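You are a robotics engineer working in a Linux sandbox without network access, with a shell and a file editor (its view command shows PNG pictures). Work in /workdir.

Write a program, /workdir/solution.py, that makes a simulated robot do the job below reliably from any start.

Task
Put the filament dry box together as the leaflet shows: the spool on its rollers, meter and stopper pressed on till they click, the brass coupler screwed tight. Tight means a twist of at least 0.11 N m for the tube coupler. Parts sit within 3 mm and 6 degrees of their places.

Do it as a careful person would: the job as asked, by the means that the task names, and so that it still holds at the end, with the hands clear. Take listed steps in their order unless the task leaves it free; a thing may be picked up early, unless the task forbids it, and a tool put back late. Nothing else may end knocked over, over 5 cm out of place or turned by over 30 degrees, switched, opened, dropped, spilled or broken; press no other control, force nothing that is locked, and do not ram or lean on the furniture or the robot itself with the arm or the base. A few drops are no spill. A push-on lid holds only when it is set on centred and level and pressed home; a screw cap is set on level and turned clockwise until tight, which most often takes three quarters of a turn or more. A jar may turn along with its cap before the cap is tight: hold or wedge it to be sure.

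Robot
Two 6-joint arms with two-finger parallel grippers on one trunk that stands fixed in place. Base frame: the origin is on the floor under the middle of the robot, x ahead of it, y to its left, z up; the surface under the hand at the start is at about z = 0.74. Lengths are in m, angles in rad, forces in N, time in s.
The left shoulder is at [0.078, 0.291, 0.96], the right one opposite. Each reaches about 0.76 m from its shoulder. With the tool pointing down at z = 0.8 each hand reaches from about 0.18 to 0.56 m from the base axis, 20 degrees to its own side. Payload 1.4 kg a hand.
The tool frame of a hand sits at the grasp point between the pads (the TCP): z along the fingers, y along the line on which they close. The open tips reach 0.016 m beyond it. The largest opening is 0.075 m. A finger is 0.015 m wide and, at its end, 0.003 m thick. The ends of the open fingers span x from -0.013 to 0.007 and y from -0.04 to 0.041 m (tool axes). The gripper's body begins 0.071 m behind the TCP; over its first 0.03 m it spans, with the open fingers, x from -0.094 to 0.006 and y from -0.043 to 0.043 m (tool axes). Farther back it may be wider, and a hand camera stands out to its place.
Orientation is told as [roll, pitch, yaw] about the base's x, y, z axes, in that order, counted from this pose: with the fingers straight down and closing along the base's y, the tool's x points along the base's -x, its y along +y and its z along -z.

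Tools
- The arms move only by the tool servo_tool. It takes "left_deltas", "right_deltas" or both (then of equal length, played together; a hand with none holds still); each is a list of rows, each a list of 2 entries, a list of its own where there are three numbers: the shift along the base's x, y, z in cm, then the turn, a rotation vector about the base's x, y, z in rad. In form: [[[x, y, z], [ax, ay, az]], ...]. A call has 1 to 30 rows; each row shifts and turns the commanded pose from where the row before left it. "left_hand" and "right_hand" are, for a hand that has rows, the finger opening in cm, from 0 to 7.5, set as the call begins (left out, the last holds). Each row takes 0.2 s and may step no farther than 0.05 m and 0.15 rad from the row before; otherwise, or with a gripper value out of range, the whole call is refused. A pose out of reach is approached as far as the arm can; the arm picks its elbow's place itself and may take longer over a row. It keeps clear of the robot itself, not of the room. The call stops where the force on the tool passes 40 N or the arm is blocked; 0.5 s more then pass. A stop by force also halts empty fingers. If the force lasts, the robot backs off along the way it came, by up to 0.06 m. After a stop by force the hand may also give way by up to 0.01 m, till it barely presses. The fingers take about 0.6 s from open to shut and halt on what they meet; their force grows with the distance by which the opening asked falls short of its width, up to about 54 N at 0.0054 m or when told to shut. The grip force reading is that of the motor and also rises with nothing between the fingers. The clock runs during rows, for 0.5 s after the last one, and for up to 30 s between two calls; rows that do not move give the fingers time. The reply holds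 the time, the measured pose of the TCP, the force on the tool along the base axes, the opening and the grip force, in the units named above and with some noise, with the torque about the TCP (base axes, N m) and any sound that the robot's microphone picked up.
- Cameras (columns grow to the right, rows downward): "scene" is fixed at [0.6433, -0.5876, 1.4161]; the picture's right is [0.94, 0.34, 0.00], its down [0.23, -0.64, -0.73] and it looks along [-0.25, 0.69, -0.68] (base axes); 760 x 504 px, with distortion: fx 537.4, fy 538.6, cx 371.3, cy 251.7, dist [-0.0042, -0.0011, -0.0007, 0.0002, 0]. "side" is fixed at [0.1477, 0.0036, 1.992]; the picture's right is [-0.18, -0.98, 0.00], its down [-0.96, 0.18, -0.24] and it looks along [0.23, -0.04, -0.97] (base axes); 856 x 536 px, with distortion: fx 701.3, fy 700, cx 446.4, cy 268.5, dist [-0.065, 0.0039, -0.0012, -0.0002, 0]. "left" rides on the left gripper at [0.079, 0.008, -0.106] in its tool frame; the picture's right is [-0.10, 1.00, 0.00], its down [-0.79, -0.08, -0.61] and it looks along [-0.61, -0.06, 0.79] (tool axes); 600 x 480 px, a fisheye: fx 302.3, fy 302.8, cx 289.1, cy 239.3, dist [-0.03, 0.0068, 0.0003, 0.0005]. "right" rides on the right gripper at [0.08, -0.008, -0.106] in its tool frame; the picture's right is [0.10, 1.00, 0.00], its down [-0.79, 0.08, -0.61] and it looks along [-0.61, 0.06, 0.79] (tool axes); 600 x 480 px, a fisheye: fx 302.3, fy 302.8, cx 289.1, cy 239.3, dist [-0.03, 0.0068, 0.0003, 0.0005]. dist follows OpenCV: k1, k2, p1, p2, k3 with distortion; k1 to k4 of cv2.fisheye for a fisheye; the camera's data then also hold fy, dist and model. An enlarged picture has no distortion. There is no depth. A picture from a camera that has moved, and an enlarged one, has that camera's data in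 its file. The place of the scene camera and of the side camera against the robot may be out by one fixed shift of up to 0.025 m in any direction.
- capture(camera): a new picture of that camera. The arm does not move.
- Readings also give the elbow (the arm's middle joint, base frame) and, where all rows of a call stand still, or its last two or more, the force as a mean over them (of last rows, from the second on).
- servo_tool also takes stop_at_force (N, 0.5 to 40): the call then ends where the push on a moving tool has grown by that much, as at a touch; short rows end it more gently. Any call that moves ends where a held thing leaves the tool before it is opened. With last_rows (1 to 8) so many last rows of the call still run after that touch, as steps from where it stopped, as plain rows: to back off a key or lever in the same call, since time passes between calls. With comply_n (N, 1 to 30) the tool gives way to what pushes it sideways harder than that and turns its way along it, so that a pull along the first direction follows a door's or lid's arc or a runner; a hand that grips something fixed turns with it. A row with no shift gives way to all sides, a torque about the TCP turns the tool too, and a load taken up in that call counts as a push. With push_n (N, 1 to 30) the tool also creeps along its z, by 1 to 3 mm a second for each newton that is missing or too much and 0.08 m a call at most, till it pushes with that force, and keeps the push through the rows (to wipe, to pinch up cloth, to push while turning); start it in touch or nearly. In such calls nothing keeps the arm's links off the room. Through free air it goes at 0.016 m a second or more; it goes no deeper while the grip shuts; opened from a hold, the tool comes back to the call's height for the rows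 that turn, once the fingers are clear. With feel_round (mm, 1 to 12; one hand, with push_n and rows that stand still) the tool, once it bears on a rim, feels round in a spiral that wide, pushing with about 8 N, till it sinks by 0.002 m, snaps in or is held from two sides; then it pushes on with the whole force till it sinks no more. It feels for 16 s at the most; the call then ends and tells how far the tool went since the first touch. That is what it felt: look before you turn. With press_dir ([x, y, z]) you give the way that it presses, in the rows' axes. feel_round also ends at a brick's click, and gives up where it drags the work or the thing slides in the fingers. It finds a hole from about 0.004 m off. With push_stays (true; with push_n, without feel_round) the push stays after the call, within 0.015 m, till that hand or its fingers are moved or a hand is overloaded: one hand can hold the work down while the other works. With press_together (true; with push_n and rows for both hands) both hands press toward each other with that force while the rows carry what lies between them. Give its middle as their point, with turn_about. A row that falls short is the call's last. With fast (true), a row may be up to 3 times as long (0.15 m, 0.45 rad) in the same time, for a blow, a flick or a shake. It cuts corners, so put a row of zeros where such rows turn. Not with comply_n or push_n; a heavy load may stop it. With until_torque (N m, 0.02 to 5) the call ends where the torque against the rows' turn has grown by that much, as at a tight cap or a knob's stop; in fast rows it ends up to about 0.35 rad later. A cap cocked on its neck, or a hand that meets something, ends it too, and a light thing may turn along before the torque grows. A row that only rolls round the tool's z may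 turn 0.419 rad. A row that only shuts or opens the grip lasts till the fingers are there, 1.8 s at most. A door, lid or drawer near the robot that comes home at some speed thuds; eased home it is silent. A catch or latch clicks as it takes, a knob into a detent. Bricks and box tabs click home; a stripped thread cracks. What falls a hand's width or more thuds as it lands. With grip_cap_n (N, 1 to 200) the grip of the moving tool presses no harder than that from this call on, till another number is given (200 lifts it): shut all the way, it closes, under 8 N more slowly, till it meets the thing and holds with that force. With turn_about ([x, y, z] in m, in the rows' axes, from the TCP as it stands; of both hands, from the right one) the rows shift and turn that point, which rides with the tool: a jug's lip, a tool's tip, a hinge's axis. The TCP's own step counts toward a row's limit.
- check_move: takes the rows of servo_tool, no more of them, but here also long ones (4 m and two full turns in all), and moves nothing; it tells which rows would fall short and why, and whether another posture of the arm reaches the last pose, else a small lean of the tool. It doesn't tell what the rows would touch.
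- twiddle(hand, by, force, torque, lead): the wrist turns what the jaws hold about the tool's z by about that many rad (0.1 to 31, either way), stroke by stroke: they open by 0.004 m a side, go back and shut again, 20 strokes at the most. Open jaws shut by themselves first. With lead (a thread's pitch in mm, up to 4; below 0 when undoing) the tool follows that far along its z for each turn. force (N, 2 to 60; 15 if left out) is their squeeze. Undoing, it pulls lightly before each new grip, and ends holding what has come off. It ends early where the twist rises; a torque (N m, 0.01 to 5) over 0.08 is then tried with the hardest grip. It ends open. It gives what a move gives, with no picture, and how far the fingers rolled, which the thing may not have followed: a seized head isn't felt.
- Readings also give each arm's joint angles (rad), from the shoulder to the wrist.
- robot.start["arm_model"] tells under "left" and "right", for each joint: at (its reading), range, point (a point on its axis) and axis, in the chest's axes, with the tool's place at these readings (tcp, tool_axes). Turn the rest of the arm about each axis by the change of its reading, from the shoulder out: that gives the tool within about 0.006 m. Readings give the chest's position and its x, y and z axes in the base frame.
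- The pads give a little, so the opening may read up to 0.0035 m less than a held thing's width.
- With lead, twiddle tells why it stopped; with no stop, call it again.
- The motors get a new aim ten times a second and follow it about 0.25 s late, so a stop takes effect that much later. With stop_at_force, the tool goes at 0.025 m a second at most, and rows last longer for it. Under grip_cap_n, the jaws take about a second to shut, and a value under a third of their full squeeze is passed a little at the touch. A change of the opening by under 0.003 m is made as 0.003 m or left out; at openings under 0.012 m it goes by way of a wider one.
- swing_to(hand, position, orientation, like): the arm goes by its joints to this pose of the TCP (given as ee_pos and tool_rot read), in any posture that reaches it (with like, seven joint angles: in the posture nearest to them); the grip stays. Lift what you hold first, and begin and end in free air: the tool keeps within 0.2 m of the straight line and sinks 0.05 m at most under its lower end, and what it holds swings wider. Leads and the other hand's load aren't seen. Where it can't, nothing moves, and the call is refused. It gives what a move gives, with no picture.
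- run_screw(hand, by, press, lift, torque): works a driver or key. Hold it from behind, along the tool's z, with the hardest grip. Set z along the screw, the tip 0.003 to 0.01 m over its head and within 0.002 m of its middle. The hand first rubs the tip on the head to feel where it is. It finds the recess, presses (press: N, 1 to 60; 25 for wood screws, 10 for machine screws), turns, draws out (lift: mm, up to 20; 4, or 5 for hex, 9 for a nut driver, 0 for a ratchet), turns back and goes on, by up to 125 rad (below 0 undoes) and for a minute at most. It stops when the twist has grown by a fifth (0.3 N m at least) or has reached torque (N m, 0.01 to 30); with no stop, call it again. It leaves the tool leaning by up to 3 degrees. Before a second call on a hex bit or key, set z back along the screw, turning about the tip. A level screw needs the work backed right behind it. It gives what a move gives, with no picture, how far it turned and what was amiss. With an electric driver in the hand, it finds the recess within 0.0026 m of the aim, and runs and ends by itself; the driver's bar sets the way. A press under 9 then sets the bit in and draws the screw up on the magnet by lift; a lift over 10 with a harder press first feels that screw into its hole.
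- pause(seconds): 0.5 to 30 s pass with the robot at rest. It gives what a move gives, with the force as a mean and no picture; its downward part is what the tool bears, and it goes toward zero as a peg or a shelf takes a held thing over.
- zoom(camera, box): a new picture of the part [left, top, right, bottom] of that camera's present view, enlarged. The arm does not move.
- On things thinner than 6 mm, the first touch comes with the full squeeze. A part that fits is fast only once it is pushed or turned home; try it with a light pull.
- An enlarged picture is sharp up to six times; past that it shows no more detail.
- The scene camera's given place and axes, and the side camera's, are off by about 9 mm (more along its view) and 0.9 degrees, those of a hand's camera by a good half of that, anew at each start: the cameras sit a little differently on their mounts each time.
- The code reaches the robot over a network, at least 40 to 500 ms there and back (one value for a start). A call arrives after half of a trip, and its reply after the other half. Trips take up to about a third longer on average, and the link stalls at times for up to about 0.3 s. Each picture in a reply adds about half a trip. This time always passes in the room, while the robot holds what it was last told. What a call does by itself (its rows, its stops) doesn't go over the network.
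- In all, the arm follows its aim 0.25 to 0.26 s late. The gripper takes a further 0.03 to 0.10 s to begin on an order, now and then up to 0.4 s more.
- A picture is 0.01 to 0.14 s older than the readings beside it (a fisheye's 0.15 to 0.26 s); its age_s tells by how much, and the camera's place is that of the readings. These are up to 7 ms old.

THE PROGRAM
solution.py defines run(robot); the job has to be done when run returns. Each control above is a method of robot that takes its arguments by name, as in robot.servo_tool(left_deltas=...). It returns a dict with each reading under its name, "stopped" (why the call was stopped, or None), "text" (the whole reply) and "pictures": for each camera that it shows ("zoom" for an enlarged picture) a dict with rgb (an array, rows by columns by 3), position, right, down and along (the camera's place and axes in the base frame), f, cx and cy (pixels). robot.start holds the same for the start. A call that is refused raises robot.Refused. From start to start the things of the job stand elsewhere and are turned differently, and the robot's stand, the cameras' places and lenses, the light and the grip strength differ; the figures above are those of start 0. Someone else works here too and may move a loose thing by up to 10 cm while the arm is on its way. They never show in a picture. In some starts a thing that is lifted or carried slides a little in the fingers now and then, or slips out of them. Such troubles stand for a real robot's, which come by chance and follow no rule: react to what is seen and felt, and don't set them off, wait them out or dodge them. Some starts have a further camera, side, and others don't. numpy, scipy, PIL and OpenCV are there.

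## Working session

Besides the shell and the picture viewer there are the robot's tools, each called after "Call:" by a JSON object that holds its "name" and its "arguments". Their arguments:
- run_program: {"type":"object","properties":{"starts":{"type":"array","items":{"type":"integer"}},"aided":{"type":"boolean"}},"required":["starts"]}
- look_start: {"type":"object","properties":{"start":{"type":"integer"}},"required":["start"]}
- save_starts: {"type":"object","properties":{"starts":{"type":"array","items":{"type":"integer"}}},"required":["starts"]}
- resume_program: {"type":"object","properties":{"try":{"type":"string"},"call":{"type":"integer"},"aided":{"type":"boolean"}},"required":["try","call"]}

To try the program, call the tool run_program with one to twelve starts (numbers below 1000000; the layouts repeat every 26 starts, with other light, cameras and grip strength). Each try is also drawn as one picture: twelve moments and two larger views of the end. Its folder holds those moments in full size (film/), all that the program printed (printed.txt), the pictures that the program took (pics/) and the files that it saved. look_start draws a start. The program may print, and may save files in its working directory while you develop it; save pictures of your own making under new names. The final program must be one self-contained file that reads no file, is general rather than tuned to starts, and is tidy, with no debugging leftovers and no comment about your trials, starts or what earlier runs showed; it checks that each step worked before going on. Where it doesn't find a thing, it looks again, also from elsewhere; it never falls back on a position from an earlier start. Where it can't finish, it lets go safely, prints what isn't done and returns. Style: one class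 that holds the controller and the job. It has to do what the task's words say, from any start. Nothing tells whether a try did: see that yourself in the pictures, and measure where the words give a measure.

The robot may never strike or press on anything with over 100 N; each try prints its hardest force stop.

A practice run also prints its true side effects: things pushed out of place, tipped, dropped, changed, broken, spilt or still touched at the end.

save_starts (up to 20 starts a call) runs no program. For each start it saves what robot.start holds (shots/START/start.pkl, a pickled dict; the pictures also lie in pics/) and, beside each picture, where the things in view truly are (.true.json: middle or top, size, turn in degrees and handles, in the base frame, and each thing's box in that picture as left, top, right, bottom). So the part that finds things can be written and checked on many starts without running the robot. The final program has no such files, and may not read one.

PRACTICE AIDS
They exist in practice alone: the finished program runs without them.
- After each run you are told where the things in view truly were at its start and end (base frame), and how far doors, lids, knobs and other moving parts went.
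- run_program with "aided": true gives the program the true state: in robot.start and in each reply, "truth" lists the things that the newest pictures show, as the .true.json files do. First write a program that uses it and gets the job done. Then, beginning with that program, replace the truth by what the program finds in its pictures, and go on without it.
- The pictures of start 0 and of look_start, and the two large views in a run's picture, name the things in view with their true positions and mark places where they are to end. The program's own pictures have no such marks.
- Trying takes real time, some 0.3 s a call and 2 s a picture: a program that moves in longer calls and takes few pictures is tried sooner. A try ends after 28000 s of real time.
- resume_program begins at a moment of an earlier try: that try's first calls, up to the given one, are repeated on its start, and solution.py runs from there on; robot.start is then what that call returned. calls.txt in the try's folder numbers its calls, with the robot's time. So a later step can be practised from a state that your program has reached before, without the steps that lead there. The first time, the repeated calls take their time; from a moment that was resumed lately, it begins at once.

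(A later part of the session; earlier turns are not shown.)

```bash
cd /workdir; cat src/f_search.py; ls runs | tail -12; cat bak/sol_faults2.py
```

```text
# ---------------------------------------------------------------- searching by colour

WOOD_COLOURED = ("lit granule", "lit card")
LARGE = 0.29        # things of this size lie flat on the table
GLIMPSE = 0.1       # a view with less of a thing's edges can't tell that it is gone
LIKELY = 0.55       # least score of a thing that is searched for
SURE, CLEAR, PLAIN = 0.22, 0.45, 0.6        # shares of edges found: the least that counts, good, very good
# Radii (mm) of two circles on a part's end, and how many times as bright as the outer the inner is at least on its top.
TOP_FACES = {"stopper": ((2.5, 6.7), 0.8), "meter": ((7.5, 17.5), 1.55)}


def spots_in(area, spacing):
    return block(*(np.arange(low, high, spacing) for low, high in area.T), (BOARD + 0.014,))


def open_sight(view):
    """Which pixels of a view are covered neither by the hand nor by the rim of the lens."""
    if view.open is None:
        height, width = view.rgb.shape[:2]
        grid = np.stack(np.meshgrid(np.arange(3, width, 6), np.arange(3, height, 6)), -1)
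        rays = sight_lines(view.lens, grid.reshape(-1, 2))
        free = (rays[:, 2] > np.cos(58 * DEG)) & ~hidden(view.pose[:3, 3], carry(view.pose, rays), view.blockers)
        free = cv2.erode(free.reshape(grid.shape[:2]).astype(np.uint8), np.ones((3, 3)))
        view.open = cv2.resize(free, (width, height), interpolation=cv2.INTER_NEAREST)
    return view.open


def depth_map(view, others):
    """Distance from the camera to the (shape, pose) pairs, for each pixel of a view."""
    height, width = view.rgb.shape[:2]
    grid = np.stack(np.meshgrid(np.arange(2, width, 4), np.arange(2, height, 4)), -1)
    depths = first_hits(view.pose[:3, 3], sight_lines(view.lens, grid.reshape(-1, 2)) @ view.pose[:3, :3].T, others)
    depths = np.minimum(depths, 9).reshape(grid.shape[:2]).astype(np.float32)
    return cv2.resize(cv2.erode(depths, np.ones((2, 2))), (width, height), interpolation=cv2.INTER_NEAREST)


def colour_volumes(views, paints, axes, others):
    """For each paint and each voxel (z, x, y) of a grid, the share of the views in which the voxel shows that paint."""
    floor = np.stack(np.meshgrid(*axes[:2], [0], indexing="ij"), -1)[:, :, 0].astype(np.float32)
    votes = np.zeros((len(axes[2]), *floor.shape[:2], len(paints)), np.float32)
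    weights = np.full((*votes.shape[:3], 1), 5, np.float32)
    for view in views:
        tones = np.log(cv2.GaussianBlur(view.rgb.astype(np.float32), (0, 0), 1.05) + 4) - view.tone
        layers = [likeness(tones, PAINT_NAMES.index(paint)) for paint in paints] + [open_sight(view) * depth_map(view, others)]
        layers = np.dstack(layers).astype(np.float32)
        for k, height in enumerate(axes[2]):
            local = carry((inverse(view.pose) @ shift(Z * height)).astype(np.float32), floor)
            shown = cv2.remap(layers, project(view.lens, local).astype(np.float32), None, cv2.INTER_NEAREST)
            distances = length(local)[..., None]
            weight = (distances < shown[..., -1:]) * (local[..., 2:] > 0.02) / (0.04 + distances ** 2)
            votes[k] += weight * shown[..., :-1]
            weights[k] += weight
    return np.ascontiguousarray(np.moveaxis(votes / weights, -1, 0))


@functools.lru_cache
def templates(name, rest):
    """For each paint of a resting thing, points about it with the share of the views from above that show them so."""
    kind, tilt = KINDS[name], KINDS[name].rests[rest][0]
    corners = carry(tilt, kind.shape.corners)
    low, high = corners.min(0), corners.max(0)
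    points = np.random.default_rng(0).uniform(low - kind.voxel * (X + Y) * 2.5, high + kind.voxel * (2.5 - Z), (6000, 3))
    seen = []
    for k in range(14):
        eye = (low + high) / 2 + turn(Z * k * 2.4) @ turn(Y * 0.23 * np.sqrt(k)) @ Z * 0.4
        local = carry(inverse(tilt), np.r_[[eye], points])
        seen.append(cast(kind.shape, local[0], unit(local[1:] - local[0]))[1])
    seen, result = np.array(seen), []
    for paint in kind.paints:
        shares = np.mean(seen == PAINT_NAMES.index(paint.split()[-1]), 0, np.float32)
        unlike = (shares < 0.3 * shares.max()) & (np.mean(seen < 0, 0) < (0.35 if paint in WOOD_COLOURED else 2))
        chosen = np.r_[np.flatnonzero(shares >= 0.65 * shares.max())[:50], np.flatnonzero(unlike)[:80]]
        result.append((points[chosen] - Z * low[2], shares[chosen]))
    return shift(-Z * low[2]) @ tilt, result


def concordance(volume, cells, shares, size):
    """For each place of a template in a volume, how well the two agree: 1 if fully, 0 if not at all."""
    total, squares, products = np.zeros((3, *size), np.float32)
    for (i, j, k), share in zip(cells, shares - shares.mean()):
        window = volume[k, i:i + size[0], j:j + size[1]]
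        total += window
        squares += window * window
        products += share * window
    return 2 * products / (squares - 2 * shares.mean() * total + shares @ shares + 1e-3)


def search(kind, views, area, levels, others=()):
    """Likely poses of a kind of thing that rests at one of the levels, the best first."""
    rests = [templates(kind.name, rest) for rest in range(len(kind.rests))]
    every = np.concatenate([points for _, paints in rests for points, _ in paints])
    pad = int(length(every[:, :2]).max() / kind.voxel) + 1
    axes = [np.arange(low - pad * kind.voxel, high + pad * kind.voxel, kind.voxel) for low, high in area.T]
    axes.append(np.arange(min(levels), max(levels) + every[:, 2].max() + kind.voxel, kind.voxel))
    volumes = colour_volumes(views, kind.paints, axes, others)
    size, found = np.array(volumes.shape[2:]) - 2 * pad, []
    for number, ((_, yaws), (rest, paints)) in enumerate(zip(kind.rests, rests)):
        for yaw, level in itertools.product(yaws, levels):
            frame, scores = standing(Z * level, yaw * DEG), -0.12 * (number > 0) - 0.05 * (level > levels[0])
            for volume, (points, shares) in zip(volumes, paints):
                cells = np.round((carry(frame, points) - Z * axes[2][0]) / kind.voxel).astype(int) + [pad, pad, 0]
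                scores = scores + concordance(volume, cells, shares, size) / len(paints)
            peaks = np.argwhere((scores == cv2.dilate(scores, np.ones((7, 7)))) & (scores > 0.15))
            found += [Record(score=scores[i, j], pose=shift([axes[0][i + pad], axes[1][j + pad], 0]) @ frame @ rest)
                      for i, j in peaks]
    return sorted(found, key=lambda guess: -guess.score)[:1500]


def distinct(guesses, apart, turned=np.pi):
    """The guesses without those that lie as near to a better one as the given distance and angle."""
    kept = []
    for guess in guesses:
        if not any(length(guess.pose[:3, 3] - other.pose[:3, 3]) < apart
                   and np.trace(guess.pose[:3, :3].T @ other.pose[:3, :3]) >= 1 + 2 * np.cos(turned) - 1e-6 for other in kept):
            kept.append(guess)
            if len(kept) == 70:
                break
    return kept


def best_views(views, points, others, count):
    """The views that show most of some points, from nearby and from different sides."""
    usable = []
    for view in views:
        eye, shown = view.pose[:3, 3], points[in_picture(view, points, 8)]
        share = np.sum(~hidden(eye, shown, [*view.blockers, *others])) / len(points)
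        if share > 0.2:
            usable.append(Record(view=view, direction=unit(eye - points.mean(0)), merit=share / length(eye - points.mean(0))))
    chosen = []
    while usable and len(chosen) < count:
        best = usable.pop(int(np.argmax([each.merit for each in usable])))
        chosen.append(best.view)
        for each in usable:
            each.merit *= min(1, 0.5 + length(each.direction - best.direction))
    return chosen


def is_likely(candidate):
    return candidate.score > LIKELY or candidate.support > 1.2 * SURE


def candidates(kind, views, area, levels, things):
    """Poses of a kind of thing whose colours and edges the views show where no known thing is, the best first.

    The edges are checked where the colours fit best, and at the other places till they fit somewhere.
    """
    others = [(thing.kind.shape, thing.pose) for thing in things]
    solids = [solid for thing in things for solid in placed(thing.kind.solids, thing.pose)]
    guesses = search(kind, views, area, levels, others)
    if guesses:
        cores = carry_each(np.array([guess.pose for guess in guesses]), kind.core)
        guesses = list(itertools.compress(guesses, clearance(cores, np.zeros(cores.shape[1]), solids) > -0.008))
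    grain, found = kind.voxel / MM, []
    spread = np.array([2 * kind.voxel] * 3 + [0.12] * 3)
    if kind.size > LARGE:
        spread[2:5] = 0.001, 0.002, 0.002
    for rank, guess in enumerate(distinct(guesses, 4 * kind.voxel, 28 * DEG)):
        if (rank >= 16 or guess.score < 0.55 * guesses[0].score) and any(map(is_likely, found)):
            break
        chosen = best_views(views, carry(guess.pose, kind.core), others, 4)
        result = fit(kind.shape, guess.pose, chosen, spread, (2.5 * grain, 1.6 * grain, grain, 3, 2.5), 160, others=others)
        result.score = result.support + 0.5 * guess.score
        if all(length(result.pose[:3, 3] - thing.pose[:3, 3]) > 0.012 for thing in things if thing.kind is kind):
            found.append(result)
        for view in chosen:
            view.blurs.clear()
    return sorted(found, key=lambda result: -result.score)


def is_gone(thing, views, others):
    """Whether views show a thing's place, but not the thing."""
    chosen = best_views(views, carry(thing.pose, thing.kind.core), others, 4)
    found = fit(thing.kind.shape, thing.pose, chosen, np.repeat([0.003, 0.05], 3), (5, 3, 2.5), 160, others=others)
    return found.seen > 5 * GLIMPSE and found.support < 0.7 * SURE


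def contrast(view, patches, average):
    """How many times as bright a view shows the first of two patches of points as the second; nan if the robot hides one."""
    pixels = project(view.lens, carry(inverse(view.pose), patches))
    shades = cv2.remap(view.rgb, pixels.astype(np.float32), None, cv2.INTER_LINEAR).mean(2) + 1
    shown = [~hidden(view.pose[:3, 3], patch, view.blockers) for patch in patches]
    first, second = (average(shade[free]) if free.mean() > 0.4 else np.nan for shade, free in zip(shades, shown))
    return first / second


def is_upside_down(thing, views):
    """Whether views show the stopper's hole or the meter's blank back at the end that its pose has as its top."""
    radii, least = TOP_FACES[thing.name]
    circles, evidence = np.multiply.outer(radii, np.c_[ring(48), np.zeros(48)]) * MM, []
    for view in views:
        eye = carry(inverse(thing.pose), view.pose[:3, 3])
        end = thing.pose @ shift(Z * np.sign(eye[2]) * thing.kind.shape.high[2])
        like_top = np.log(contrast(view, carry(end, circles), np.median) / least)
        evidence.append(like_top * np.sign(eye[2]) * max(abs(unit(eye)[2]) - 0.3, 0) / length(eye) ** 2)
    return np.nansum(evidence) < 0


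def reads_upside_down(meter, views):
    """Whether views show the blank corner of the meter's display opposite to where a pose has it."""
    corner = block(np.linspace(-11, -4, 8), np.linspace(-6, -2.5, 4), (8,)) * MM
    return np.nansum([np.log(contrast(view, carry(meter, [corner, corner * [-1, -1, 1]]), np.mean)) for view in views]) < 0
048_start145
048_start146
048_start149
048_start150
049_start140
049_start141
049_start142
049_start145
049_start147
049_start149
049_start150
049_start151
import sys; sys.path.insert(0,'/workdir/dev')
import cover; cover.on()
from devjob import *
class F(Dev):
    """pretends troubles, to run the recovery paths"""
    todo=[]; blind=None
    def once(s,tag):
        if tag in s.todo: s.todo.remove(tag); s.log('INJECT',tag); return True
    def survey(s):
        super().survey(); s.save('survey')
        d=np.random.default_rng(int(s.robot.start['pictures']['left']['rgb'].sum())); pick=lambda *a:str(d.choice(a))
        s.todo=['unseen '+pick('spool','spool','cartridge 1'),'unseen meter','amiss hood','nobase','amiss '+pick('roller 1','cartridge 2','spool'),
                'refused '+pick('cartridge 1','spool','stopper'),'drop '+pick('roller 2','cartridge 2','meter'),'rim '+pick('roller 1','stopper','meter')]
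        s.log('TODO',s.todo)
    def send(s,arm,*a,**k):
        if arm.held is not None and sys._getframe(1).f_code.co_name=='drive' and s.once('refused '+arm.held.name): k['stop_at_force']=999
        return super().send(arm,*a,**k)
    def lift(s,arm):
        if s.once('drop '+arm.held.name):
            s.back_off(arm,Z*.02); t=arm.held; arm.held=None; s.grip(arm,arm.opening+.008); s.back_off(arm,Z*.03); arm.load=0.
            raise s.missing(t,'pretends to slip')
        return super().lift(arm)
    rim=0
    def entered(s,thing):
        if sys._getframe(1).f_code.co_name=='insert':
            if s.once('rim '+thing.name): s.rim=2
            if s.rim: s.rim-=1; return False
        return super().entered(thing)
    def leave(s,arm,thing):
        if thing.name=='hood' and s.once('nobase'):
            s.release(arm); s.blind='carrier'
            try: return DryBoxJob.inspect(s,[thing])
            finally: s.blind=None
        return super().leave(arm,thing)
    def inspect(s,parts):
        if len(parts)>1: s.blind=next((v+' '+p.name for p in parts for v in('unseen','amiss') if s.once(v+' '+p.name)),None)
        try: return super().inspect(parts)
        finally: s.blind=None
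    def track(s,carrier,view):
        return super().track(carrier,view) and s.blind!='carrier'
    def judge(s,arm,thing):
        return s.blind.split()[0] if s.blind and s.blind.split(' ',1)[-1]==thing.name else super().judge(arm,thing)
    def assemble(s):
        try: super().assemble()
        except Exception: traceback.print_exc(file=sys.stdout); raise
    @contextlib.contextmanager
    def trying(s):
        with super().trying():
            try: yield
            except ValueError: traceback.print_exc(file=sys.stdout); raise
def run(robot):
    sys.stdout=open('log.txt','w',buffering=1)
    job=F(Tap(robot))
    try: job.run()
    except Exception: traceback.print_exc(file=sys.stdout)
    finally: cover.save(); job.robot.save(); job.save('end'); print('CPU',time.process_time())
```

```bash
cd /workdir; ls runs/049_start140; grep -n "INJECT\|Trying\|candid\|Giving\|Not done" runs/049_start140/log.txt | cut -c1-220 | head -60; echo; grep -n "INJECT\|Trying\|Giving\|Not done" runs/049_start142/log.txt | cut -c1-220 | head -50
```

```text
calls.txt
cov.txt
film
film.png
loaded.py
log.txt
o_0041_roller1.jpg
o_0046_roller1.jpg
o_0050_hold.jpg
o_0052_hold.jpg
o_0053_base.jpg
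o_0055_hold.jpg
o_0056_base.jpg
o_0062_hold.jpg
o_0063_base.jpg
o_0066_hold.jpg
o_0067_base.jpg
o_0072_hold.jpg
o_0073_base.jpg
o_0077_base.jpg
o_0077_roller1.jpg
o_0080_roller2.jpg
o_0083_roller2.jpg
o_0086_hold.jpg
o_0089_hold.jpg
o_0090_base.jpg
o_0092_hold.jpg
o_0093_base.jpg
o_0097_hold.jpg
o_0098_base.jpg
o_0103_hold.jpg
o_0104_base.jpg
o_0108_base.jpg
o_0108_roller2.jpg
o_0110_cartridge1.jpg
o_0114_cartridge1.jpg
o_0118_hold.jpg
o_0120_hold.jpg
o_0121_base.jpg
o_0123_hold.jpg
o_0124_base.jpg
o_0127_hold.jpg
o_0128_base.jpg
o_0132_hold.jpg
o_0133_base.jpg
o_0139_hold.jpg
o_0140_base.jpg
o_0145_hold.jpg
o_0146_base.jpg
o_0150_base.jpg
o_0150_cartridge1.jpg
o_0152_cartridge2.jpg
o_0155_cartridge2.jpg
o_0159_hold.jpg
o_0161_hold.jpg
o_0162_base.jpg
o_0164_hold.jpg
o_0165_base.jpg
o_0168_hold.jpg
o_0169_base.jpg
o_0175_hold.jpg
o_0176_base.jpg
o_0179_hold.jpg
o_0180_base.jpg
o_0185_hold.jpg
o_0186_base.jpg
o_0190_base.jpg
o_0190_cartridge2.jpg
o_0192_base.jpg
o_0193_base.jpg
o_0193_roller1.jpg
o_0194_base.jpg
o_0194_roller2.jpg
o_0195_base.jpg
o_0195_cartridge2.jpg
o_0200_base.jpg
o_0212_base.jpg
o_0213_base.jpg
o_0213_cartridge1.jpg
o_0215_base.jpg
o_0216_base.jpg
o_0216_roller1.jpg
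o_0217_base.jpg
o_0217_roller2.jpg
o_0218_base.jpg
o_0218_cartridge1.jpg
o_0219_base.jpg
o_0219_cartridge2.jpg
o_0222_spool.jpg
o_0225_spool.jpg
o_0229_hold.jpg
o_0232_hold.jpg
o_0233_base.jpg
o_0235_hold.jpg
o_0236_base.jpg
o_0238_hold.jpg
o_0239_base.jpg
o_0241_hold.jpg
o_0242_base.jpg
o_0245_hold.jpg
o_0246_base.jpg
o_0250_base.jpg
o_0250_spool.jpg
o_0252_base.jpg
o_0253_base.jpg
o_0253_cartridge1.jpg
o_0254_base.jpg
o_0254_cartridge2.jpg
o_0259_base.jpg
o_0261_spool.jpg
o_0265_spool.jpg
o_0270_hold.jpg
o_0272_hold.jpg
o_0273_base.jpg
o_0275_hold.jpg
o_0276_base.jpg
o_0278_hold.jpg
o_0279_base.jpg
o_0285_hold.jpg
o_0286_base.jpg
o_0290_hold.jpg
o_0291_base.jpg
o_0295_base.jpg
o_0295_spool.jpg
o_0300_base.jpg
o_0301_base.jpg
o_0301_cartridge1.jpg
o_0302_base.jpg
o_0302_cartridge2.jpg
o_0303_base.jpg
o_0303_spool.jpg
o_0305_hood.jpg
o_0308_hood.jpg
o_0315_hold.jpg
o_0317_hold.jpg
o_0318_base.jpg
o_0320_hold.jpg
o_0321_base.jpg
o_0323_hold.jpg
o_0324_base.jpg
o_0326_hold.jpg
o_0327_base.jpg
o_0329_hold.jpg
o_0330_base.jpg
o_0336_hold.jpg
o_0337_base.jpg
o_0342_hold.jpg
o_0343_base.jpg
o_0350_hold.jpg
o_0351_base.jpg
o_0356_base.jpg
o_0361_base.jpg
o_0375_stopper.jpg
o_0378_stopper.jpg
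o_0382_hold.jpg
o_0384_hold.jpg
o_0391_stopper.jpg
o_0394_hood.jpg
o_0397_hood.jpg
o_0405_hold.jpg
o_0407_hold.jpg
o_0408_base.jpg
o_0410_hold.jpg
o_0411_base.jpg
o_0413_hold.jpg
o_0414_base.jpg
o_0416_hold.jpg
o_0417_base.jpg
o_0419_hold.jpg
o_0420_base.jpg
o_0426_hold.jpg
o_0427_base.jpg
o_0432_hold.jpg
o_0433_base.jpg
o_0437_base.jpg
o_0437_hood.jpg
o_0440_stopper.jpg
o_0444_stopper.jpg
o_0447_stopper.jpg
o_0454_hold.jpg
o_0457_hold.jpg
o_0458_hood.jpg
o_0460_hold.jpg
o_0461_hood.jpg
o_0467_hold.jpg
o_0468_hood.jpg
o_0472_hold.jpg
o_0473_hood.jpg
o_0475_hold.jpg
o_0476_hood.jpg
o_0481_hold.jpg
o_0482_hood.jpg
o_0486_hold.jpg
o_0487_hood.jpg
o_0489_hold.jpg
o_0490_hood.jpg
o_0494_hold.jpg
o_0495_hood.jpg
o_0499_hold.jpg
o_0500_hood.jpg
o_0505_hold.jpg
o_0506_hood.jpg
o_0510_hood.jpg
o_0510_stopper.jpg
o_0512_hood.jpg
o_0512_stopper.jpg
o_0523_hood.jpg
o_0523_stopper.jpg
o_0525_meter.jpg
o_0529_meter.jpg
o_0547_meter.jpg
o_0550_meter.jpg
o_0553_hold.jpg
o_0556_hold.jpg
o_0557_hood.jpg
o_0559_hold.jpg
o_0560_hood.jpg
o_0563_hold.jpg
o_0564_hood.jpg
o_0567_hold.jpg
o_0568_hood.jpg
o_0572_hood.jpg
o_0572_meter.jpg
o_0574_hood.jpg
o_0574_meter.jpg
o_0583_hood.jpg
o_0583_meter.jpg
o_0586_coupler.jpg
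o_0590_coupler.jpg
o_0596_hold.jpg
o_0600_hold.jpg
o_0601_hood.jpg
o_0603_hold.jpg
o_0604_hood.jpg
o_0607_hold.jpg
o_0608_hood.jpg
o_0611_hold.jpg
o_0612_hood.jpg
o_0622_coupler.jpg
o_0622_hood.jpg
o_0625_coupler.jpg
o_0631_coupler.jpg
o_0650_coupler.jpg
o_0650_hood.jpg
o_0653_coupler.jpg
o_0657_coupler.jpg
o_0681_coupler.jpg
o_0681_hood.jpg
o_0684_coupler.jpg
o_0687_coupler.jpg
o_0709_coupler.jpg
o_0709_hood.jpg
o_0711_coupler.jpg
o_0716_coupler.jpg
o_0735_coupler.jpg
o_0735_hood.jpg
o_0738_coupler.jpg
o_0741_coupler.jpg
o_0762_coupler.jpg
o_0762_hood.jpg
o_0765_coupler.jpg
o_0768_coupler.jpg
o_0791_coupler.jpg
o_0791_hood.jpg
o_0793_coupler.jpg
o_0796_coupler.jpg
o_0815_coupler.jpg
o_0815_hood.jpg
o_0817_coupler.jpg
o_0822_coupler.jpg
o_0842_coupler.jpg
o_0842_hood.jpg
o_0845_coupler.jpg
o_0851_coupler.jpg
o_0876_coupler.jpg
o_0876_hood.jpg
o_0878_coupler.jpg
o_0881_coupler.jpg
o_0894_coupler.jpg
o_0894_hood.jpg
o_0896_hood.jpg
o_0897_hood.jpg
o_0897_stopper.jpg
o_0898_hood.jpg
o_0898_meter.jpg
o_0899_coupler.jpg
o_0899_hood.jpg
o_0904_hood.jpg
o_0908_hood.jpg
o_0912_hood.jpg
o_0917_hold.jpg
o_0919_hold.jpg
o_0920_base.jpg
o_0922_hold.jpg
o_0923_base.jpg
o_0925_hold.jpg
o_0926_base.jpg
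o_0928_hold.jpg
o_0929_base.jpg
o_0931_hold.jpg
o_0932_base.jpg
o_0938_hold.jpg
o_0939_base.jpg
o_0942_hold.jpg
o_0943_base.jpg
o_0948_hold.jpg
o_0949_base.jpg
o_0953_base.jpg
o_0953_hood.jpg
o_0955_hood.jpg
o_0956_base.jpg
o_0956_hood.jpg
o_0957_hood.jpg
o_0957_stopper.jpg
o_0958_coupler.jpg
o_0958_hood.jpg
o_0962_hood.jpg
o_0975_meter.jpg
o_1021_hood.jpg
o_1022_hood.jpg
o_1022_meter.jpg
o_1025_hood.jpg
o_1026_hood.jpg
o_1026_meter.jpg
o_1029_hood.jpg
o_1029_meter.jpg
pics
printed.txt
solution.py
state_end.pkl
state_survey.pkl
tape.pkl
129:[190 457s] INJECT unseen cartridge 1
170:[226 568s] INJECT refused spool
191:[250 623s] INJECT amiss spool
265:[351 852s] INJECT nobase
328:[473 1198s] INJECT rim stopper
376:[531 1301s] INJECT drop meter
377:Trying again: the meter pretends to slip.
640:[894 2055s] INJECT amiss hood
685:[953 2202s] INJECT unseen meter
703:Trying again: the meter is not where it was.
736:Trying again: the right arm was stopped (out of reach).
776:Trying again: SVD did not converge.
816:Trying again: SVD did not converge.
856:Trying again: SVD did not converge.
896:Trying again: SVD did not converge.
936:Trying again: SVD did not converge.
976:Trying again: SVD did not converge.
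1016:Trying again: SVD did not converge.
1056:Trying again: SVD did not converge.
1096:Trying again: SVD did not converge.
1136:Trying again: SVD did not converge.
1176:Trying again: SVD did not converge.
1216:Trying again: SVD did not converge.
1230:Giving up: the meter could not be fitted.
1231:Not done: meter.

42:[77 199s] INJECT rim roller 1
86:Trying again: the base doesn't take the roller 1.
169:[253 486s] INJECT drop cartridge 2
170:Trying again: the cartridge 2 pretends to slip.
200:[304 580s] INJECT amiss roller 1
275:[381 733s] INJECT unseen spool
312:Trying again: the hood slipped out of the fingers.
350:[489 996s] INJECT nobase
393:[566 1168s] INJECT refused stopper
467:Trying again: the coupler slipped out of the fingers.
650:[883 1756s] INJECT amiss hood
669:Trying again: the hood slipped out of the fingers.
679:[917 1841s] INJECT unseen meter
733:Trying again: the right hand met something.
747:Trying again: the right arm was stopped (stopped in row 11 (right hand): the force on the tool passed its limit at 48 N (the readings are from after the stop); the commanded pose is now the measured one).
757:Trying again: the right arm was stopped (stopped in row 23 (right hand): the arm was blocked (hand on something outside); the commanded pose is now the measured one).
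767:Trying again: the right arm was stopped (stopped in row 16 (right hand): the force on the tool passed its limit at 40 N (the readings are from after the stop); the commanded pose is now the measured one).
772:Trying again: the right arm was stopped (stopped in row 27 (right hand): the force on the tool passed its limit at 44 N (the readings are from after the stop); the commanded pose is now the measured one).
780:Trying again: the right arm was stopped (stopped in row 8 (right hand): the force on the tool passed its limit at 48 N (the readings are from after the stop); the commanded pose is now the measured one).
784:Trying again: the right arm was stopped (stopped in row 15 (right hand): the arm was blocked (hand on something outside); the commanded pose is now the measured one).
791:Trying again: the right hand met something.
795:Trying again: the right arm was stopped (stopped in row 23 (right hand): the arm was blocked (hand on something outside); the commanded pose is now the measured one).
802:Trying again: the right hand met something.
812:Trying again: the right arm was stopped (stopped in row 3 (right hand): the arm was blocked (hand on something outside); the commanded pose is now the measured one).
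820:Trying again: the right hand met something.
831:Trying again: the right arm was stopped (stopped in row 13 (right hand): the arm was blocked (hand on something outside); the commanded pose is now the measured one).
843:Trying again: the right arm was stopped (stopped in row 12 (right hand): the arm was blocked (hand on something outside); the commanded pose is now the measured one).
857:Giving up: the stopper could not be fitted.
865:Not done: stopper, meter, coupler.
```

```bash
cd /workdir; cat dev/devjob.py | cut -c1-260
```

```text
"""logging subclass + checkpoints"""
from harness import *
import harness, io
class P(pickle.Pickler):
    def persistent_id(s,o):
        if isinstance(o,Record) and 'voxel' in vars(o): return 'upset' if o is UPSET_METER else o.name
class U(pickle.Unpickler):
    def persistent_load(s,p): return UPSET_METER if p=='upset' else KINDS[p]
def mm(v): return np.round(np.asarray(v)*1000,1)
_fit=harness.fit; LAST=[None]
def fit_logged(*a,**k):
    LAST[0]=_fit(*a,**k); return LAST[0]
harness.fit=fit_logged
_cand=harness.candidates
def cand_logged(kind,views,area,levels,things,*a):
    t0=time.process_time(); r=_cand(kind,views,area,levels,things,*a)
    print('    cand',kind.name,len(levels),'levels',f'{time.process_time()-t0:.0f}s',[(round(c.support*100),round(c.score*100),mm(c.pose[:3,3]).round().astype(int).tolist()) for c in r[:3]]); return r
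harness.candidates=cand_logged
class Dev(DryBoxJob):
    verbose=1
    def log(s,*a): print(f'[{s.robot.n} {s.robot.t:.0f}s]',*a)
    def save(s,tag):
        d={k:v for k,v in vars(s).items() if k not in('robot','reply','heard','_v','_press')}
        for v in s.views: v.blurs={}
        if tag!='survey': d['views']=[]
        d['_n']=s.robot.n; d['_truth']=s.robot.truth
        P(open(f'state_{tag}.pkl','wb')).dump(d); s.log('checkpoint',tag)
    @classmethod
    def resume(cls,tap,path):
        s=cls.__new__(cls); d=U(open(path,'rb')).load(); tap.n=d.pop('_n'); tap.truth={**d.pop('_truth'),**tap.truth}
        vars(s).update(d); s.robot=tap; s.heard=''; s.reply=tap.start
        for t in s.things.values(): t.fast=getattr(t,'fast',False); t.turned=getattr(t,'turned',0.)
        for a in s.arms: a.mishaps=getattr(a,'mishaps',[]); a.adrift=getattr(a,'adrift',False)
        return s
    def shot(s,tag,view,items):
        cv2.imwrite(f'o_{s.robot.n:04d}_{tag}.jpg',overlay(view,items)[...,::-1])
    def refit(s,thing,view,*a,**k):
        p=thing.pose; r=super().refit(thing,view,*a,**k); f=LAST[0]
        s.log('  refit',thing.name,f'sup {f.support:.2f} seen {f.seen:.2f} moved',mm(between(p,f.pose)))
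        s.shot(thing.name.replace(' ',''),view,[(thing.kind.shape,f.pose)]); return r
    def best_fit(s,*a):
        LAST[0]=r=super().best_fit(*a); return r
    def sight_fingers(s,arm,views):
        r=super().sight_fingers(arm,views); s.log('  fingers',arm.name,f'{r:.2f}',mm(between(arm.reported_mount,arm.mount))); return r
    def orient(s,thing,views):
        p=thing.pose; super().orient(thing,views); a=length(between(p,thing.pose)[3:])/DEG
        if a>1: s.log('  ORIENT',thing.name,f'by {a:.0f} now {np.arccos(np.clip(thing.pose[2,2],-1,1))/DEG:.0f}',[t['tilt'] for t in s.robot.truth.get(thing.name,[])])
    def judge(s,arm,thing):
        r=super().judge(arm,thing); m=s.misfit(thing); s.log('  judge',thing.name,r,mm(m[:2]),f'{m[2]/DEG:.1f}deg',thing.fast,f'{thing.turned:.2f}',s.truth_rel(thing.kind.name)); return r
    def best_poke(s,thing):
        r=super().best_poke(thing); s.log('PRESS',thing.name,r.arm.name,f'cost {r.cost:.2f} tilt {np.arccos(-r.poke[2,2])/DEG:.0f}'); return r
    def entered(s,thing):
        r=super().entered(thing); m=s.misfit(thing); s.log('  entered',r,mm(m[:2]),f'{m[2]/DEG:.1f}deg',s.truth_rel(thing.kind.name)); return r
    def inspect(s,parts):
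        s.log('INSPECT',[p.name for p in parts]); return super().inspect(parts)
    def close_up(s,*a):
        s._v=super().close_up(*a); return s._v
    def check_hold(s,arm):
        g=arm.grasp; super().check_hold(arm); f=LAST[0]
        s.log('  hold',f'open {arm.opening*1000:.1f} sup {f.support:.2f} seen {f.seen:.2f} moved',mm(between(g,arm.grasp)))
        s.shot('hold',s._v,[(arm.held.kind.shape,f.pose)])
    def off(s,arm,frame): return mm(arm.held.pose[:3,3]-frame[:3,3])
    def dip(s,arm,carrier,seat):
        super().dip(arm,carrier,seat); s.log('  dip: off',s.off(arm,carrier.pose@seat),'rim',mm(arm.held.kind.rim))
    def bear_down(s,arm):
        s._press=(true_tool(arm),TIPS)
        try: return super().bear_down(arm)
        finally: s._press=None
    _press=None
    def send(s,arm,*a,**k):
        r=super().send(arm,*a,**k)
        if s._press:
            T,p=s._press; N=true_tool(arm); s.log('   press',mm(carry(N,p)-carry(T,p)),mm(between(T,N)[3:]),'F',arm.force,'T',mm(arm.torque),'lead',mm(arm.command-arm.joints).round())
        return r
    def drive(s,arm,*a,**k):
        p=true_tool(arm); r=super().drive(arm,*a,**k)
        if sys._getframe(1).f_code.co_name=='screw': s.log('  stroke',len(a[0]),mm(between(p,true_tool(arm))),'F',arm.force,'T',mm(arm.torque),s.tr())
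        return r
    def tr(s):
        T=s.robot.truth; return [(T[n][0]['yaw'],T[n][0]['centre'][2]) for n in('coupler','hood') if n in T]
    def install(s,thing):
        if is_home(thing) and not s.lost: return
        super().install(thing); s.log('PLACED',thing.name,s.truth_rel(thing.kind.name))
    def settle(s,arm,goal,point=PAD,*a,**k):
        n=s.robot.n; fl=k.get('fall',a[2] if len(a)>2 else Z)
        def e():
            d=carry(goal,point)-carry(true_tool(arm),point); d[:2]-=fl[:2]/fl[2]*d[2]; return mm(np.r_[d,between(true_tool(arm),goal)[3:]])
        e0=e()
        r=super().settle(arm,goal,point,*a,**k); s.log('  settle',e0[:3],'->',e(),s.robot.n-n,'steps'); return r
    def find(s,thing):
        s.log('FIND',thing.name,mm(thing.pose[:3,3])); super().find(thing); s.log('  found',mm(centre_of(thing)),'z-axis',thing.pose[:3,2].round(2).tolist(),[(t['centre'],t['tilt']) for t in s.robot.truth.get(thing.kind.name,[])])
    def grasp(s,plan):
        thing=plan.thing; t=thing.pose@plan.grip; s.log('TAKE',thing.name,plan.arm.name,f'cost {plan.cost:.2f} width {plan.width*1000:.0f} tilt {np.arccos(-t[2,2])/DEG:.0f} to {plan.carrier.name}'); super().grasp(plan)
    def lower(s,arm,frame,*a):
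        n=s.robot.n; super().lower(arm,frame,*a); s.log('  lower: off',s.off(arm,frame),'F',arm.force,s.robot.n-n,'steps')
    def read(s,reply):
        super().read(reply); s.watch()
        t=reply.get('text','')
        if reply.get('stopped') or 'heard' in t or 'out of reach' in t: s.log('  !!',[l.replace('; the commanded pose is now the measured one','.') for l in t.split('\n') if not l.startswith(('left_','right_','chest','t:','left joints','right joints'))])
    def watch(s):
        old=getattr(s,'_seen',None) or {}; s._seen={k:[np.array(t['centre']) for t in v] for k,v in s.robot.truth.items()}
        busy=[a.held.kind.name for a in s.arms if a.held is not None]; last=getattr(s,'_busy',{}); last.update({b:s.robot.n for b in busy}); s._busy=last
        for k,v in s._seen.items():
            if k in s.things and s.things[k].carrier is not None and k!='hood' or k+' 1' in s.things and s.things[k+' 2'].carrier is not None: continue
            for p in v:
                if k in old and len(old[k])==len(v) and s.robot.n-last.get(k,-9)>1 and min(length(p-o) for o in old[k])>0.006: s.log('  MOVED',k,'to',mm(p),'from',[mm(o).tolist() for o in old[k]])
    def truth_rel(s,name):
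        T=s.robot.truth; b=T['base'][0]; B=standing(np.array(b['centre'])-[0,0,.0145],b['yaw']*DEG)
        return [(mm(carry(inverse(B),t['centre'])).tolist(),t['yaw']-b['yaw'],t['tilt']) for t in T.get(name,[])]
def start(robot,state=None):
    sys.stdout=open('log.txt','w',buffering=1)
    tap=Tap(robot); return Dev.resume(tap,state) if state else Dev(tap)
```

```bash
cd /workdir; sed -n 640,775p runs/049_start140/log.txt | grep -v "settle\|hold " | cut -c1-250 | head -100
```

```text
[894 2055s] INJECT amiss hood
[894 2055s] INSPECT ['hood', 'stopper', 'meter', 'coupler']
[896 2060s]   refit hood sup 0.62 seen 0.30 moved [ 0.  -0.2 -1.5 -0.7 -0.3 -4.4]
[897 2060s]   refit hood sup 0.52 seen 0.20 moved [ 0.1 -0.2 -0.6 -1.6  1.7 -0.7]
[897 2060s]   refit stopper sup 0.74 seen 0.63 moved [ 0.3 -0.1  0.1  1.2  0.1  2.6]
[897 2060s]   judge stopper seated [0.3 1.9] 0.1deg True 0.00 [([-47.0, 20.4, 159.5], -172.0, 0)]
[898 2060s]   refit hood sup 0.57 seen 0.19 moved [ 0.   0.8 -0.   1.8 -1.   0.3]
[898 2060s]   refit meter sup 0.64 seen 0.74 moved [ 0.2 -0.4  0.6 -2.1 -3.6 -4.5]
[898 2060s]   judge meter seated [0.9 1.8] 0.5deg True 0.00 [([61.3, -0.8, 159.5], -180.0, 0)]
[899 2060s]   refit hood sup 0.56 seen 0.12 moved [ 0.6 -0.4 -0.3  0.2 -1.7 -0.2]
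[899 2060s]   refit coupler sup 0.77 seen 0.76 moved [-0.   2.6  0.8  9.5  3.5  1.4]
[899 2060s]   judge coupler seated [1.  2.3] 0.5deg True 3.02 [([-76.8, -16.9, 160.5], -170.0, 0)]
[904 2083s]   refit hood sup 0.51 seen 0.26 moved [-0.1 -1.  -0.4  0.5 -3.1  3.5]
[904 2083s] TAKE hood right cost 0.80 width 44 tilt 30 to base
[908 2101s]   refit hood sup 0.66 seen 0.22 moved [ 0.4  1.2  0.9  0.8  5.5 -1.7]
[912 2107s]   refit hood sup 0.62 seen 0.21 moved [-0.2  0.2 -0.1  1.2 -1.9  1.2]
[920 2127s]   refit base sup 0.29 seen 0.05 moved [-1.6  1.8 -0.1  0.1 -0.2 -1.9]
[923 2133s]   refit base sup 0.28 seen 0.04 moved [ 0.6  0.1  0.3 -0.2  0.2 -0.1]
[926 2141s]   refit base sup 0.32 seen 0.12 moved [ 2.2  1.   0.8  0.1  0.2 -1.4]
[929 2149s]   refit base sup 0.35 seen 0.10 moved [-0.  -0.1 -0.1 -0.1 -0.3  0.1]
[932 2155s]   refit base sup 0.29 seen 0.13 moved [-0.2 -0.1 -0.1 -0.  -0.   0.2]
[939 2169s]   refit base sup 0.35 seen 0.10 moved [-0.   0.2 -0.   0.1  0.1 -0.7]
[943 2177s]   refit base sup 0.36 seen 0.10 moved [-0.1 -0.2 -0.1 -0.1 -0.1 -0.4]
[944 2185s]   dip: off [-1.4  0.3 13.6] rim 21.5
[947 2190s]   lower: off [-0.1  0.8 -2.4] F [-0.3 -0.3  3.7] 3 steps
[949 2190s]   refit base sup 0.32 seen 0.13 moved [-1.5 -0.4 -0.9 -0.1 -0.3  2. ]
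[949 2190s]   entered True [0.5 1.5] 1.1deg [([0.4, -1.4, 92.5], -180.0, 0)]
[953 2202s]   refit base sup 0.20 seen 0.09 moved [ 0.8  0.6  0.4  0.1  0.5 -1.1]
[953 2202s]   refit hood sup 0.63 seen 0.34 moved [ 0.2 -0.4  1.5  3.3 -1.1 -0.5]
[953 2202s]   judge hood seated [0.6 0.1] 0.8deg False 0.00 [([0.4, -1.4, 91.5], -180.0, 0)]
[953 2202s] PLACED hood [([0.4, -1.4, 91.5], -180.0, 0)]
[953 2202s] INJECT unseen meter
[953 2202s] INSPECT ['hood', 'stopper', 'meter', 'coupler']
[955 2206s]   refit hood sup 0.59 seen 0.30 moved [ 1.2  1.1 -2.   0.5 -9.5 -1. ]
[956 2206s]   refit base sup 0.32 seen 0.14 moved [-4.7 -0.8  2.9  6.   1.8  4.6]
[956 2206s]   refit hood sup 0.72 seen 0.23 moved [ 4.4  0.4 -2.7 -4.6 -4.8 -4.5]
[956 2206s]   judge hood seated [1.7 4.6] 0.4deg False 0.00 [([0.4, -1.4, 91.5], -180.0, 0)]
[957 2206s]   refit hood sup 0.45 seen 0.21 moved [-0.8  0.3 -0.1 -3.9  6.4  0.5]
[957 2206s]   refit stopper sup 0.68 seen 0.57 moved [ 0.3 -0.1 -0.9  5.3 -2.7 -0. ]
[957 2206s]   judge stopper seated [0.3 0.9] 0.4deg True 0.00 [([-45.7, 20.7, 159.5], -172.0, 0)]
[958 2206s]   refit hood sup 0.59 seen 0.11 moved [ 1.5  0.7 -0.9  4.4 -6.4 -0.1]
[958 2206s]   refit coupler sup 0.83 seen 0.71 moved [-0.8 -0.  -0.   0.2 -4.4 -2.5]
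[958 2206s]   judge coupler seated [1.8 2.2] 0.3deg True 3.02 [([-75.9, -17.4, 160.5], -170.0, 0)]
[962 2229s]   refit hood sup 0.58 seen 0.21 moved [ 0.4 -1.6  0.4  0.3 -1.7  0.7]
[962 2229s] FIND meter [460.3 -24.2 907.6]
    cand meter 1 levels 1s [(42, 51, [422, -73, 754])]
[973 2265s]   found [421.9 -73.2 754.3] z-axis [0.88, 0.47, 0.05] [([0.46, -0.014, 0.905], 0)]
[973 2265s] PLACED hood [([0.4, -1.4, 91.5], -180.0, 0)]
[975 2272s]   refit meter sup 0.16 seen 0.80 moved [ -3.7   0.1  -0.4  17.7 -49.6  -0.5]
Trying again: the meter is not where it was.
[975 2272s] FIND meter [421.8 -73.2 754.3]
    cand meter 1 levels 1s [(9, 20, [465, -221, 772]), (9, 20, [476, -211, 760]), (11, 19, [492, -225, 766])]
    cand meter 19 levels 12s [(19, 28, [351, -14, 912]), (14, 25, [334, -16, 917]), (13, 25, [292, -163, 898])]
    cand meter 1 levels 7s [(15, 23, [199, -87, 758]), (9, 21, [508, -233, 761]), (11, 21, [497, -224, 764])]
    cand meter 19 levels 15s [(14, 23, [406, -56, 888]), (9, 21, [508, -233, 761]), (11, 21, [497, -224, 764])]
    cand meter 1 levels 13s [(10, 21, [626, -1, 761]), (8, 18, [190, 24, 747]), (7, 18, [467, -225, 769])]
    cand meter 19 levels 13s [(48, 75, [456, -24, 910]), (47, 66, [457, -24, 909]), (43, 65, [456, -24, 910])]
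[1018 2442s]   ORIENT meter by 180 now 3 [0]
[1018 2442s]   found [456.3 -24.1 909.5] z-axis [0.03, 0.04, 1.0] [([0.46, -0.014, 0.905], 0)]
[1018 2442s] INSPECT ['meter']
[1021 2484s]   refit hood sup 0.47 seen 0.30 moved [ 0.1 -0.   0.3 -0.9 -1.3 -1.5]
[1022 2484s]   refit hood sup 0.55 seen 0.24 moved [-4.   1.   7.6 15.2  6.5  1.7]
[1022 2484s]   refit meter sup 0.59 seen 0.56 moved [ 3.7  0.8 -2.5 13.9 14.1 33.9]
[1022 2484s]   ORIENT meter by 2 now 1 [0]
[1022 2484s]   judge meter amiss [3.2 7.8] 1.4deg False 0.00 [([62.2, -1.3, 159.5], -180.0, 0)]
[1025 2502s]   refit hood sup 0.53 seen 0.28 moved [ 2.8  1.8 -5.2 -9.5  2.   4.9]
[1026 2502s]   refit hood sup 0.44 seen 0.24 moved [ 0.1  0.5 -0.1  2.7 -1.4 -0.9]
[1026 2502s]   refit meter sup 0.44 seen 0.76 moved [  0.8   2.5   0.9  -1.5 -20.5 -11.1]
[1026 2502s]   judge meter seated [1.  1.2] 1.1deg False 0.00 [([62.2, -1.3, 159.5], -180.0, 0)]
[1026 2502s] PRESS meter right cost 6.60 tilt 15
[1029 2522s]   refit hood sup 0.62 seen 0.17 moved [ 0.8 -2.5 -2.  -7.5 -2.9 -4. ]
[1029 2522s]   refit meter sup 0.63 seen 0.77 moved [-1.3 -0.8  2.3 15.2 14.9 15.9]
[1029 2522s]   judge meter seated [0.5 1. ] 0.6deg False 0.00 [([62.2, -1.3, 159.5], -180.0, 0)]
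[1035 2536s]    press [-0.8 -1.6 -3.9] [-8.3 11.1  0.8] F [-4.7 -3.6  4.5] T [-20. -10.  30.] lead [ 2. 43. 34. 10.  0.  2.]
[1036 2538s]    press [-0.4 -2.1 -5.6] [-8.3 11.1  0.1] F [ 2.6  1.7 16.8] T [-100.   60.   40.] lead [ 4. 68. 82. -2.  0.  4.]
[1037 2540s]    press [-1.7 -2.6 -8.1] [-7.6  9.3  2. ] F [ 1.5  0.9 21.9] T [-140.   80.   10.] lead [  5. 110.  88.  12.   0.   7.]
[1038 2541s]    press [-1.9 -2.9 -9.6] [-8.9 12.   0.6] F [ 0.2  0.1 25.2] T [-150.   70.   30.] lead [  7. 135. 119.   5.   0.   8.]
[1039 2543s]    press [ -2.8  -2.7 -15.3] [-15.5  20.9   2. ] F [-0.8 -0.4 29.4] T [-80.  10.  30.] lead [  7. 150. 146.   0.   0.  10.]
[1040 2545s]    press [-0.6 -1.5 -3.5] [ 14.8 -21.    1.7] F [ 3.4  2.  10.4] T [-60.  50.   0.] lead [  9. 222. 140.  19.  -1.  12.]
[1041 2547s]    press [-1.2 -1.6 -3.9] [-1.5  2.3  3.1] F [-3.9 -3.1  5. ] T [-40. -20.  20.] lead [  9. 237. 121.  51.  -1.  14.]
[1042 2549s]   !! ["right hand out of reach, approached as far as the arm can: row 4 (row 4: the arm can't take that pose from this posture; short by 0.009 m and 0.017 rad)"]
Trying again: the right arm was stopped (out of reach).
Traceback (most recent call last):
  File "solution.py", line 49, in trying
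    try: yield
         ^^^^^
  File "/workdir/runs/049_start140/loaded.py", line 2277, in install
    self.clear_up()
    ~~~~~~~~~~~~~^^
  File "/workdir/runs/049_start140/loaded.py", line 2249, in clear_up
    self.free_hands()
    ~~~~~~~~~~~~~~~^^
  File "/workdir/runs/049_start140/loaded.py", line 2236, in free_hands
    self.release(arm)
    ~~~~~~~~~~~~^^^^^
  File "/workdir/runs/049_start140/loaded.py", line 2021, in release
    self.relax(arm)
    ~~~~~~~~~~^^^^^
  File "/workdir/runs/049_start140/loaded.py", line 1307, in relax
    self.send(arm, [arm.joints + self.slack(arm, arm.joints)] * 2)
```

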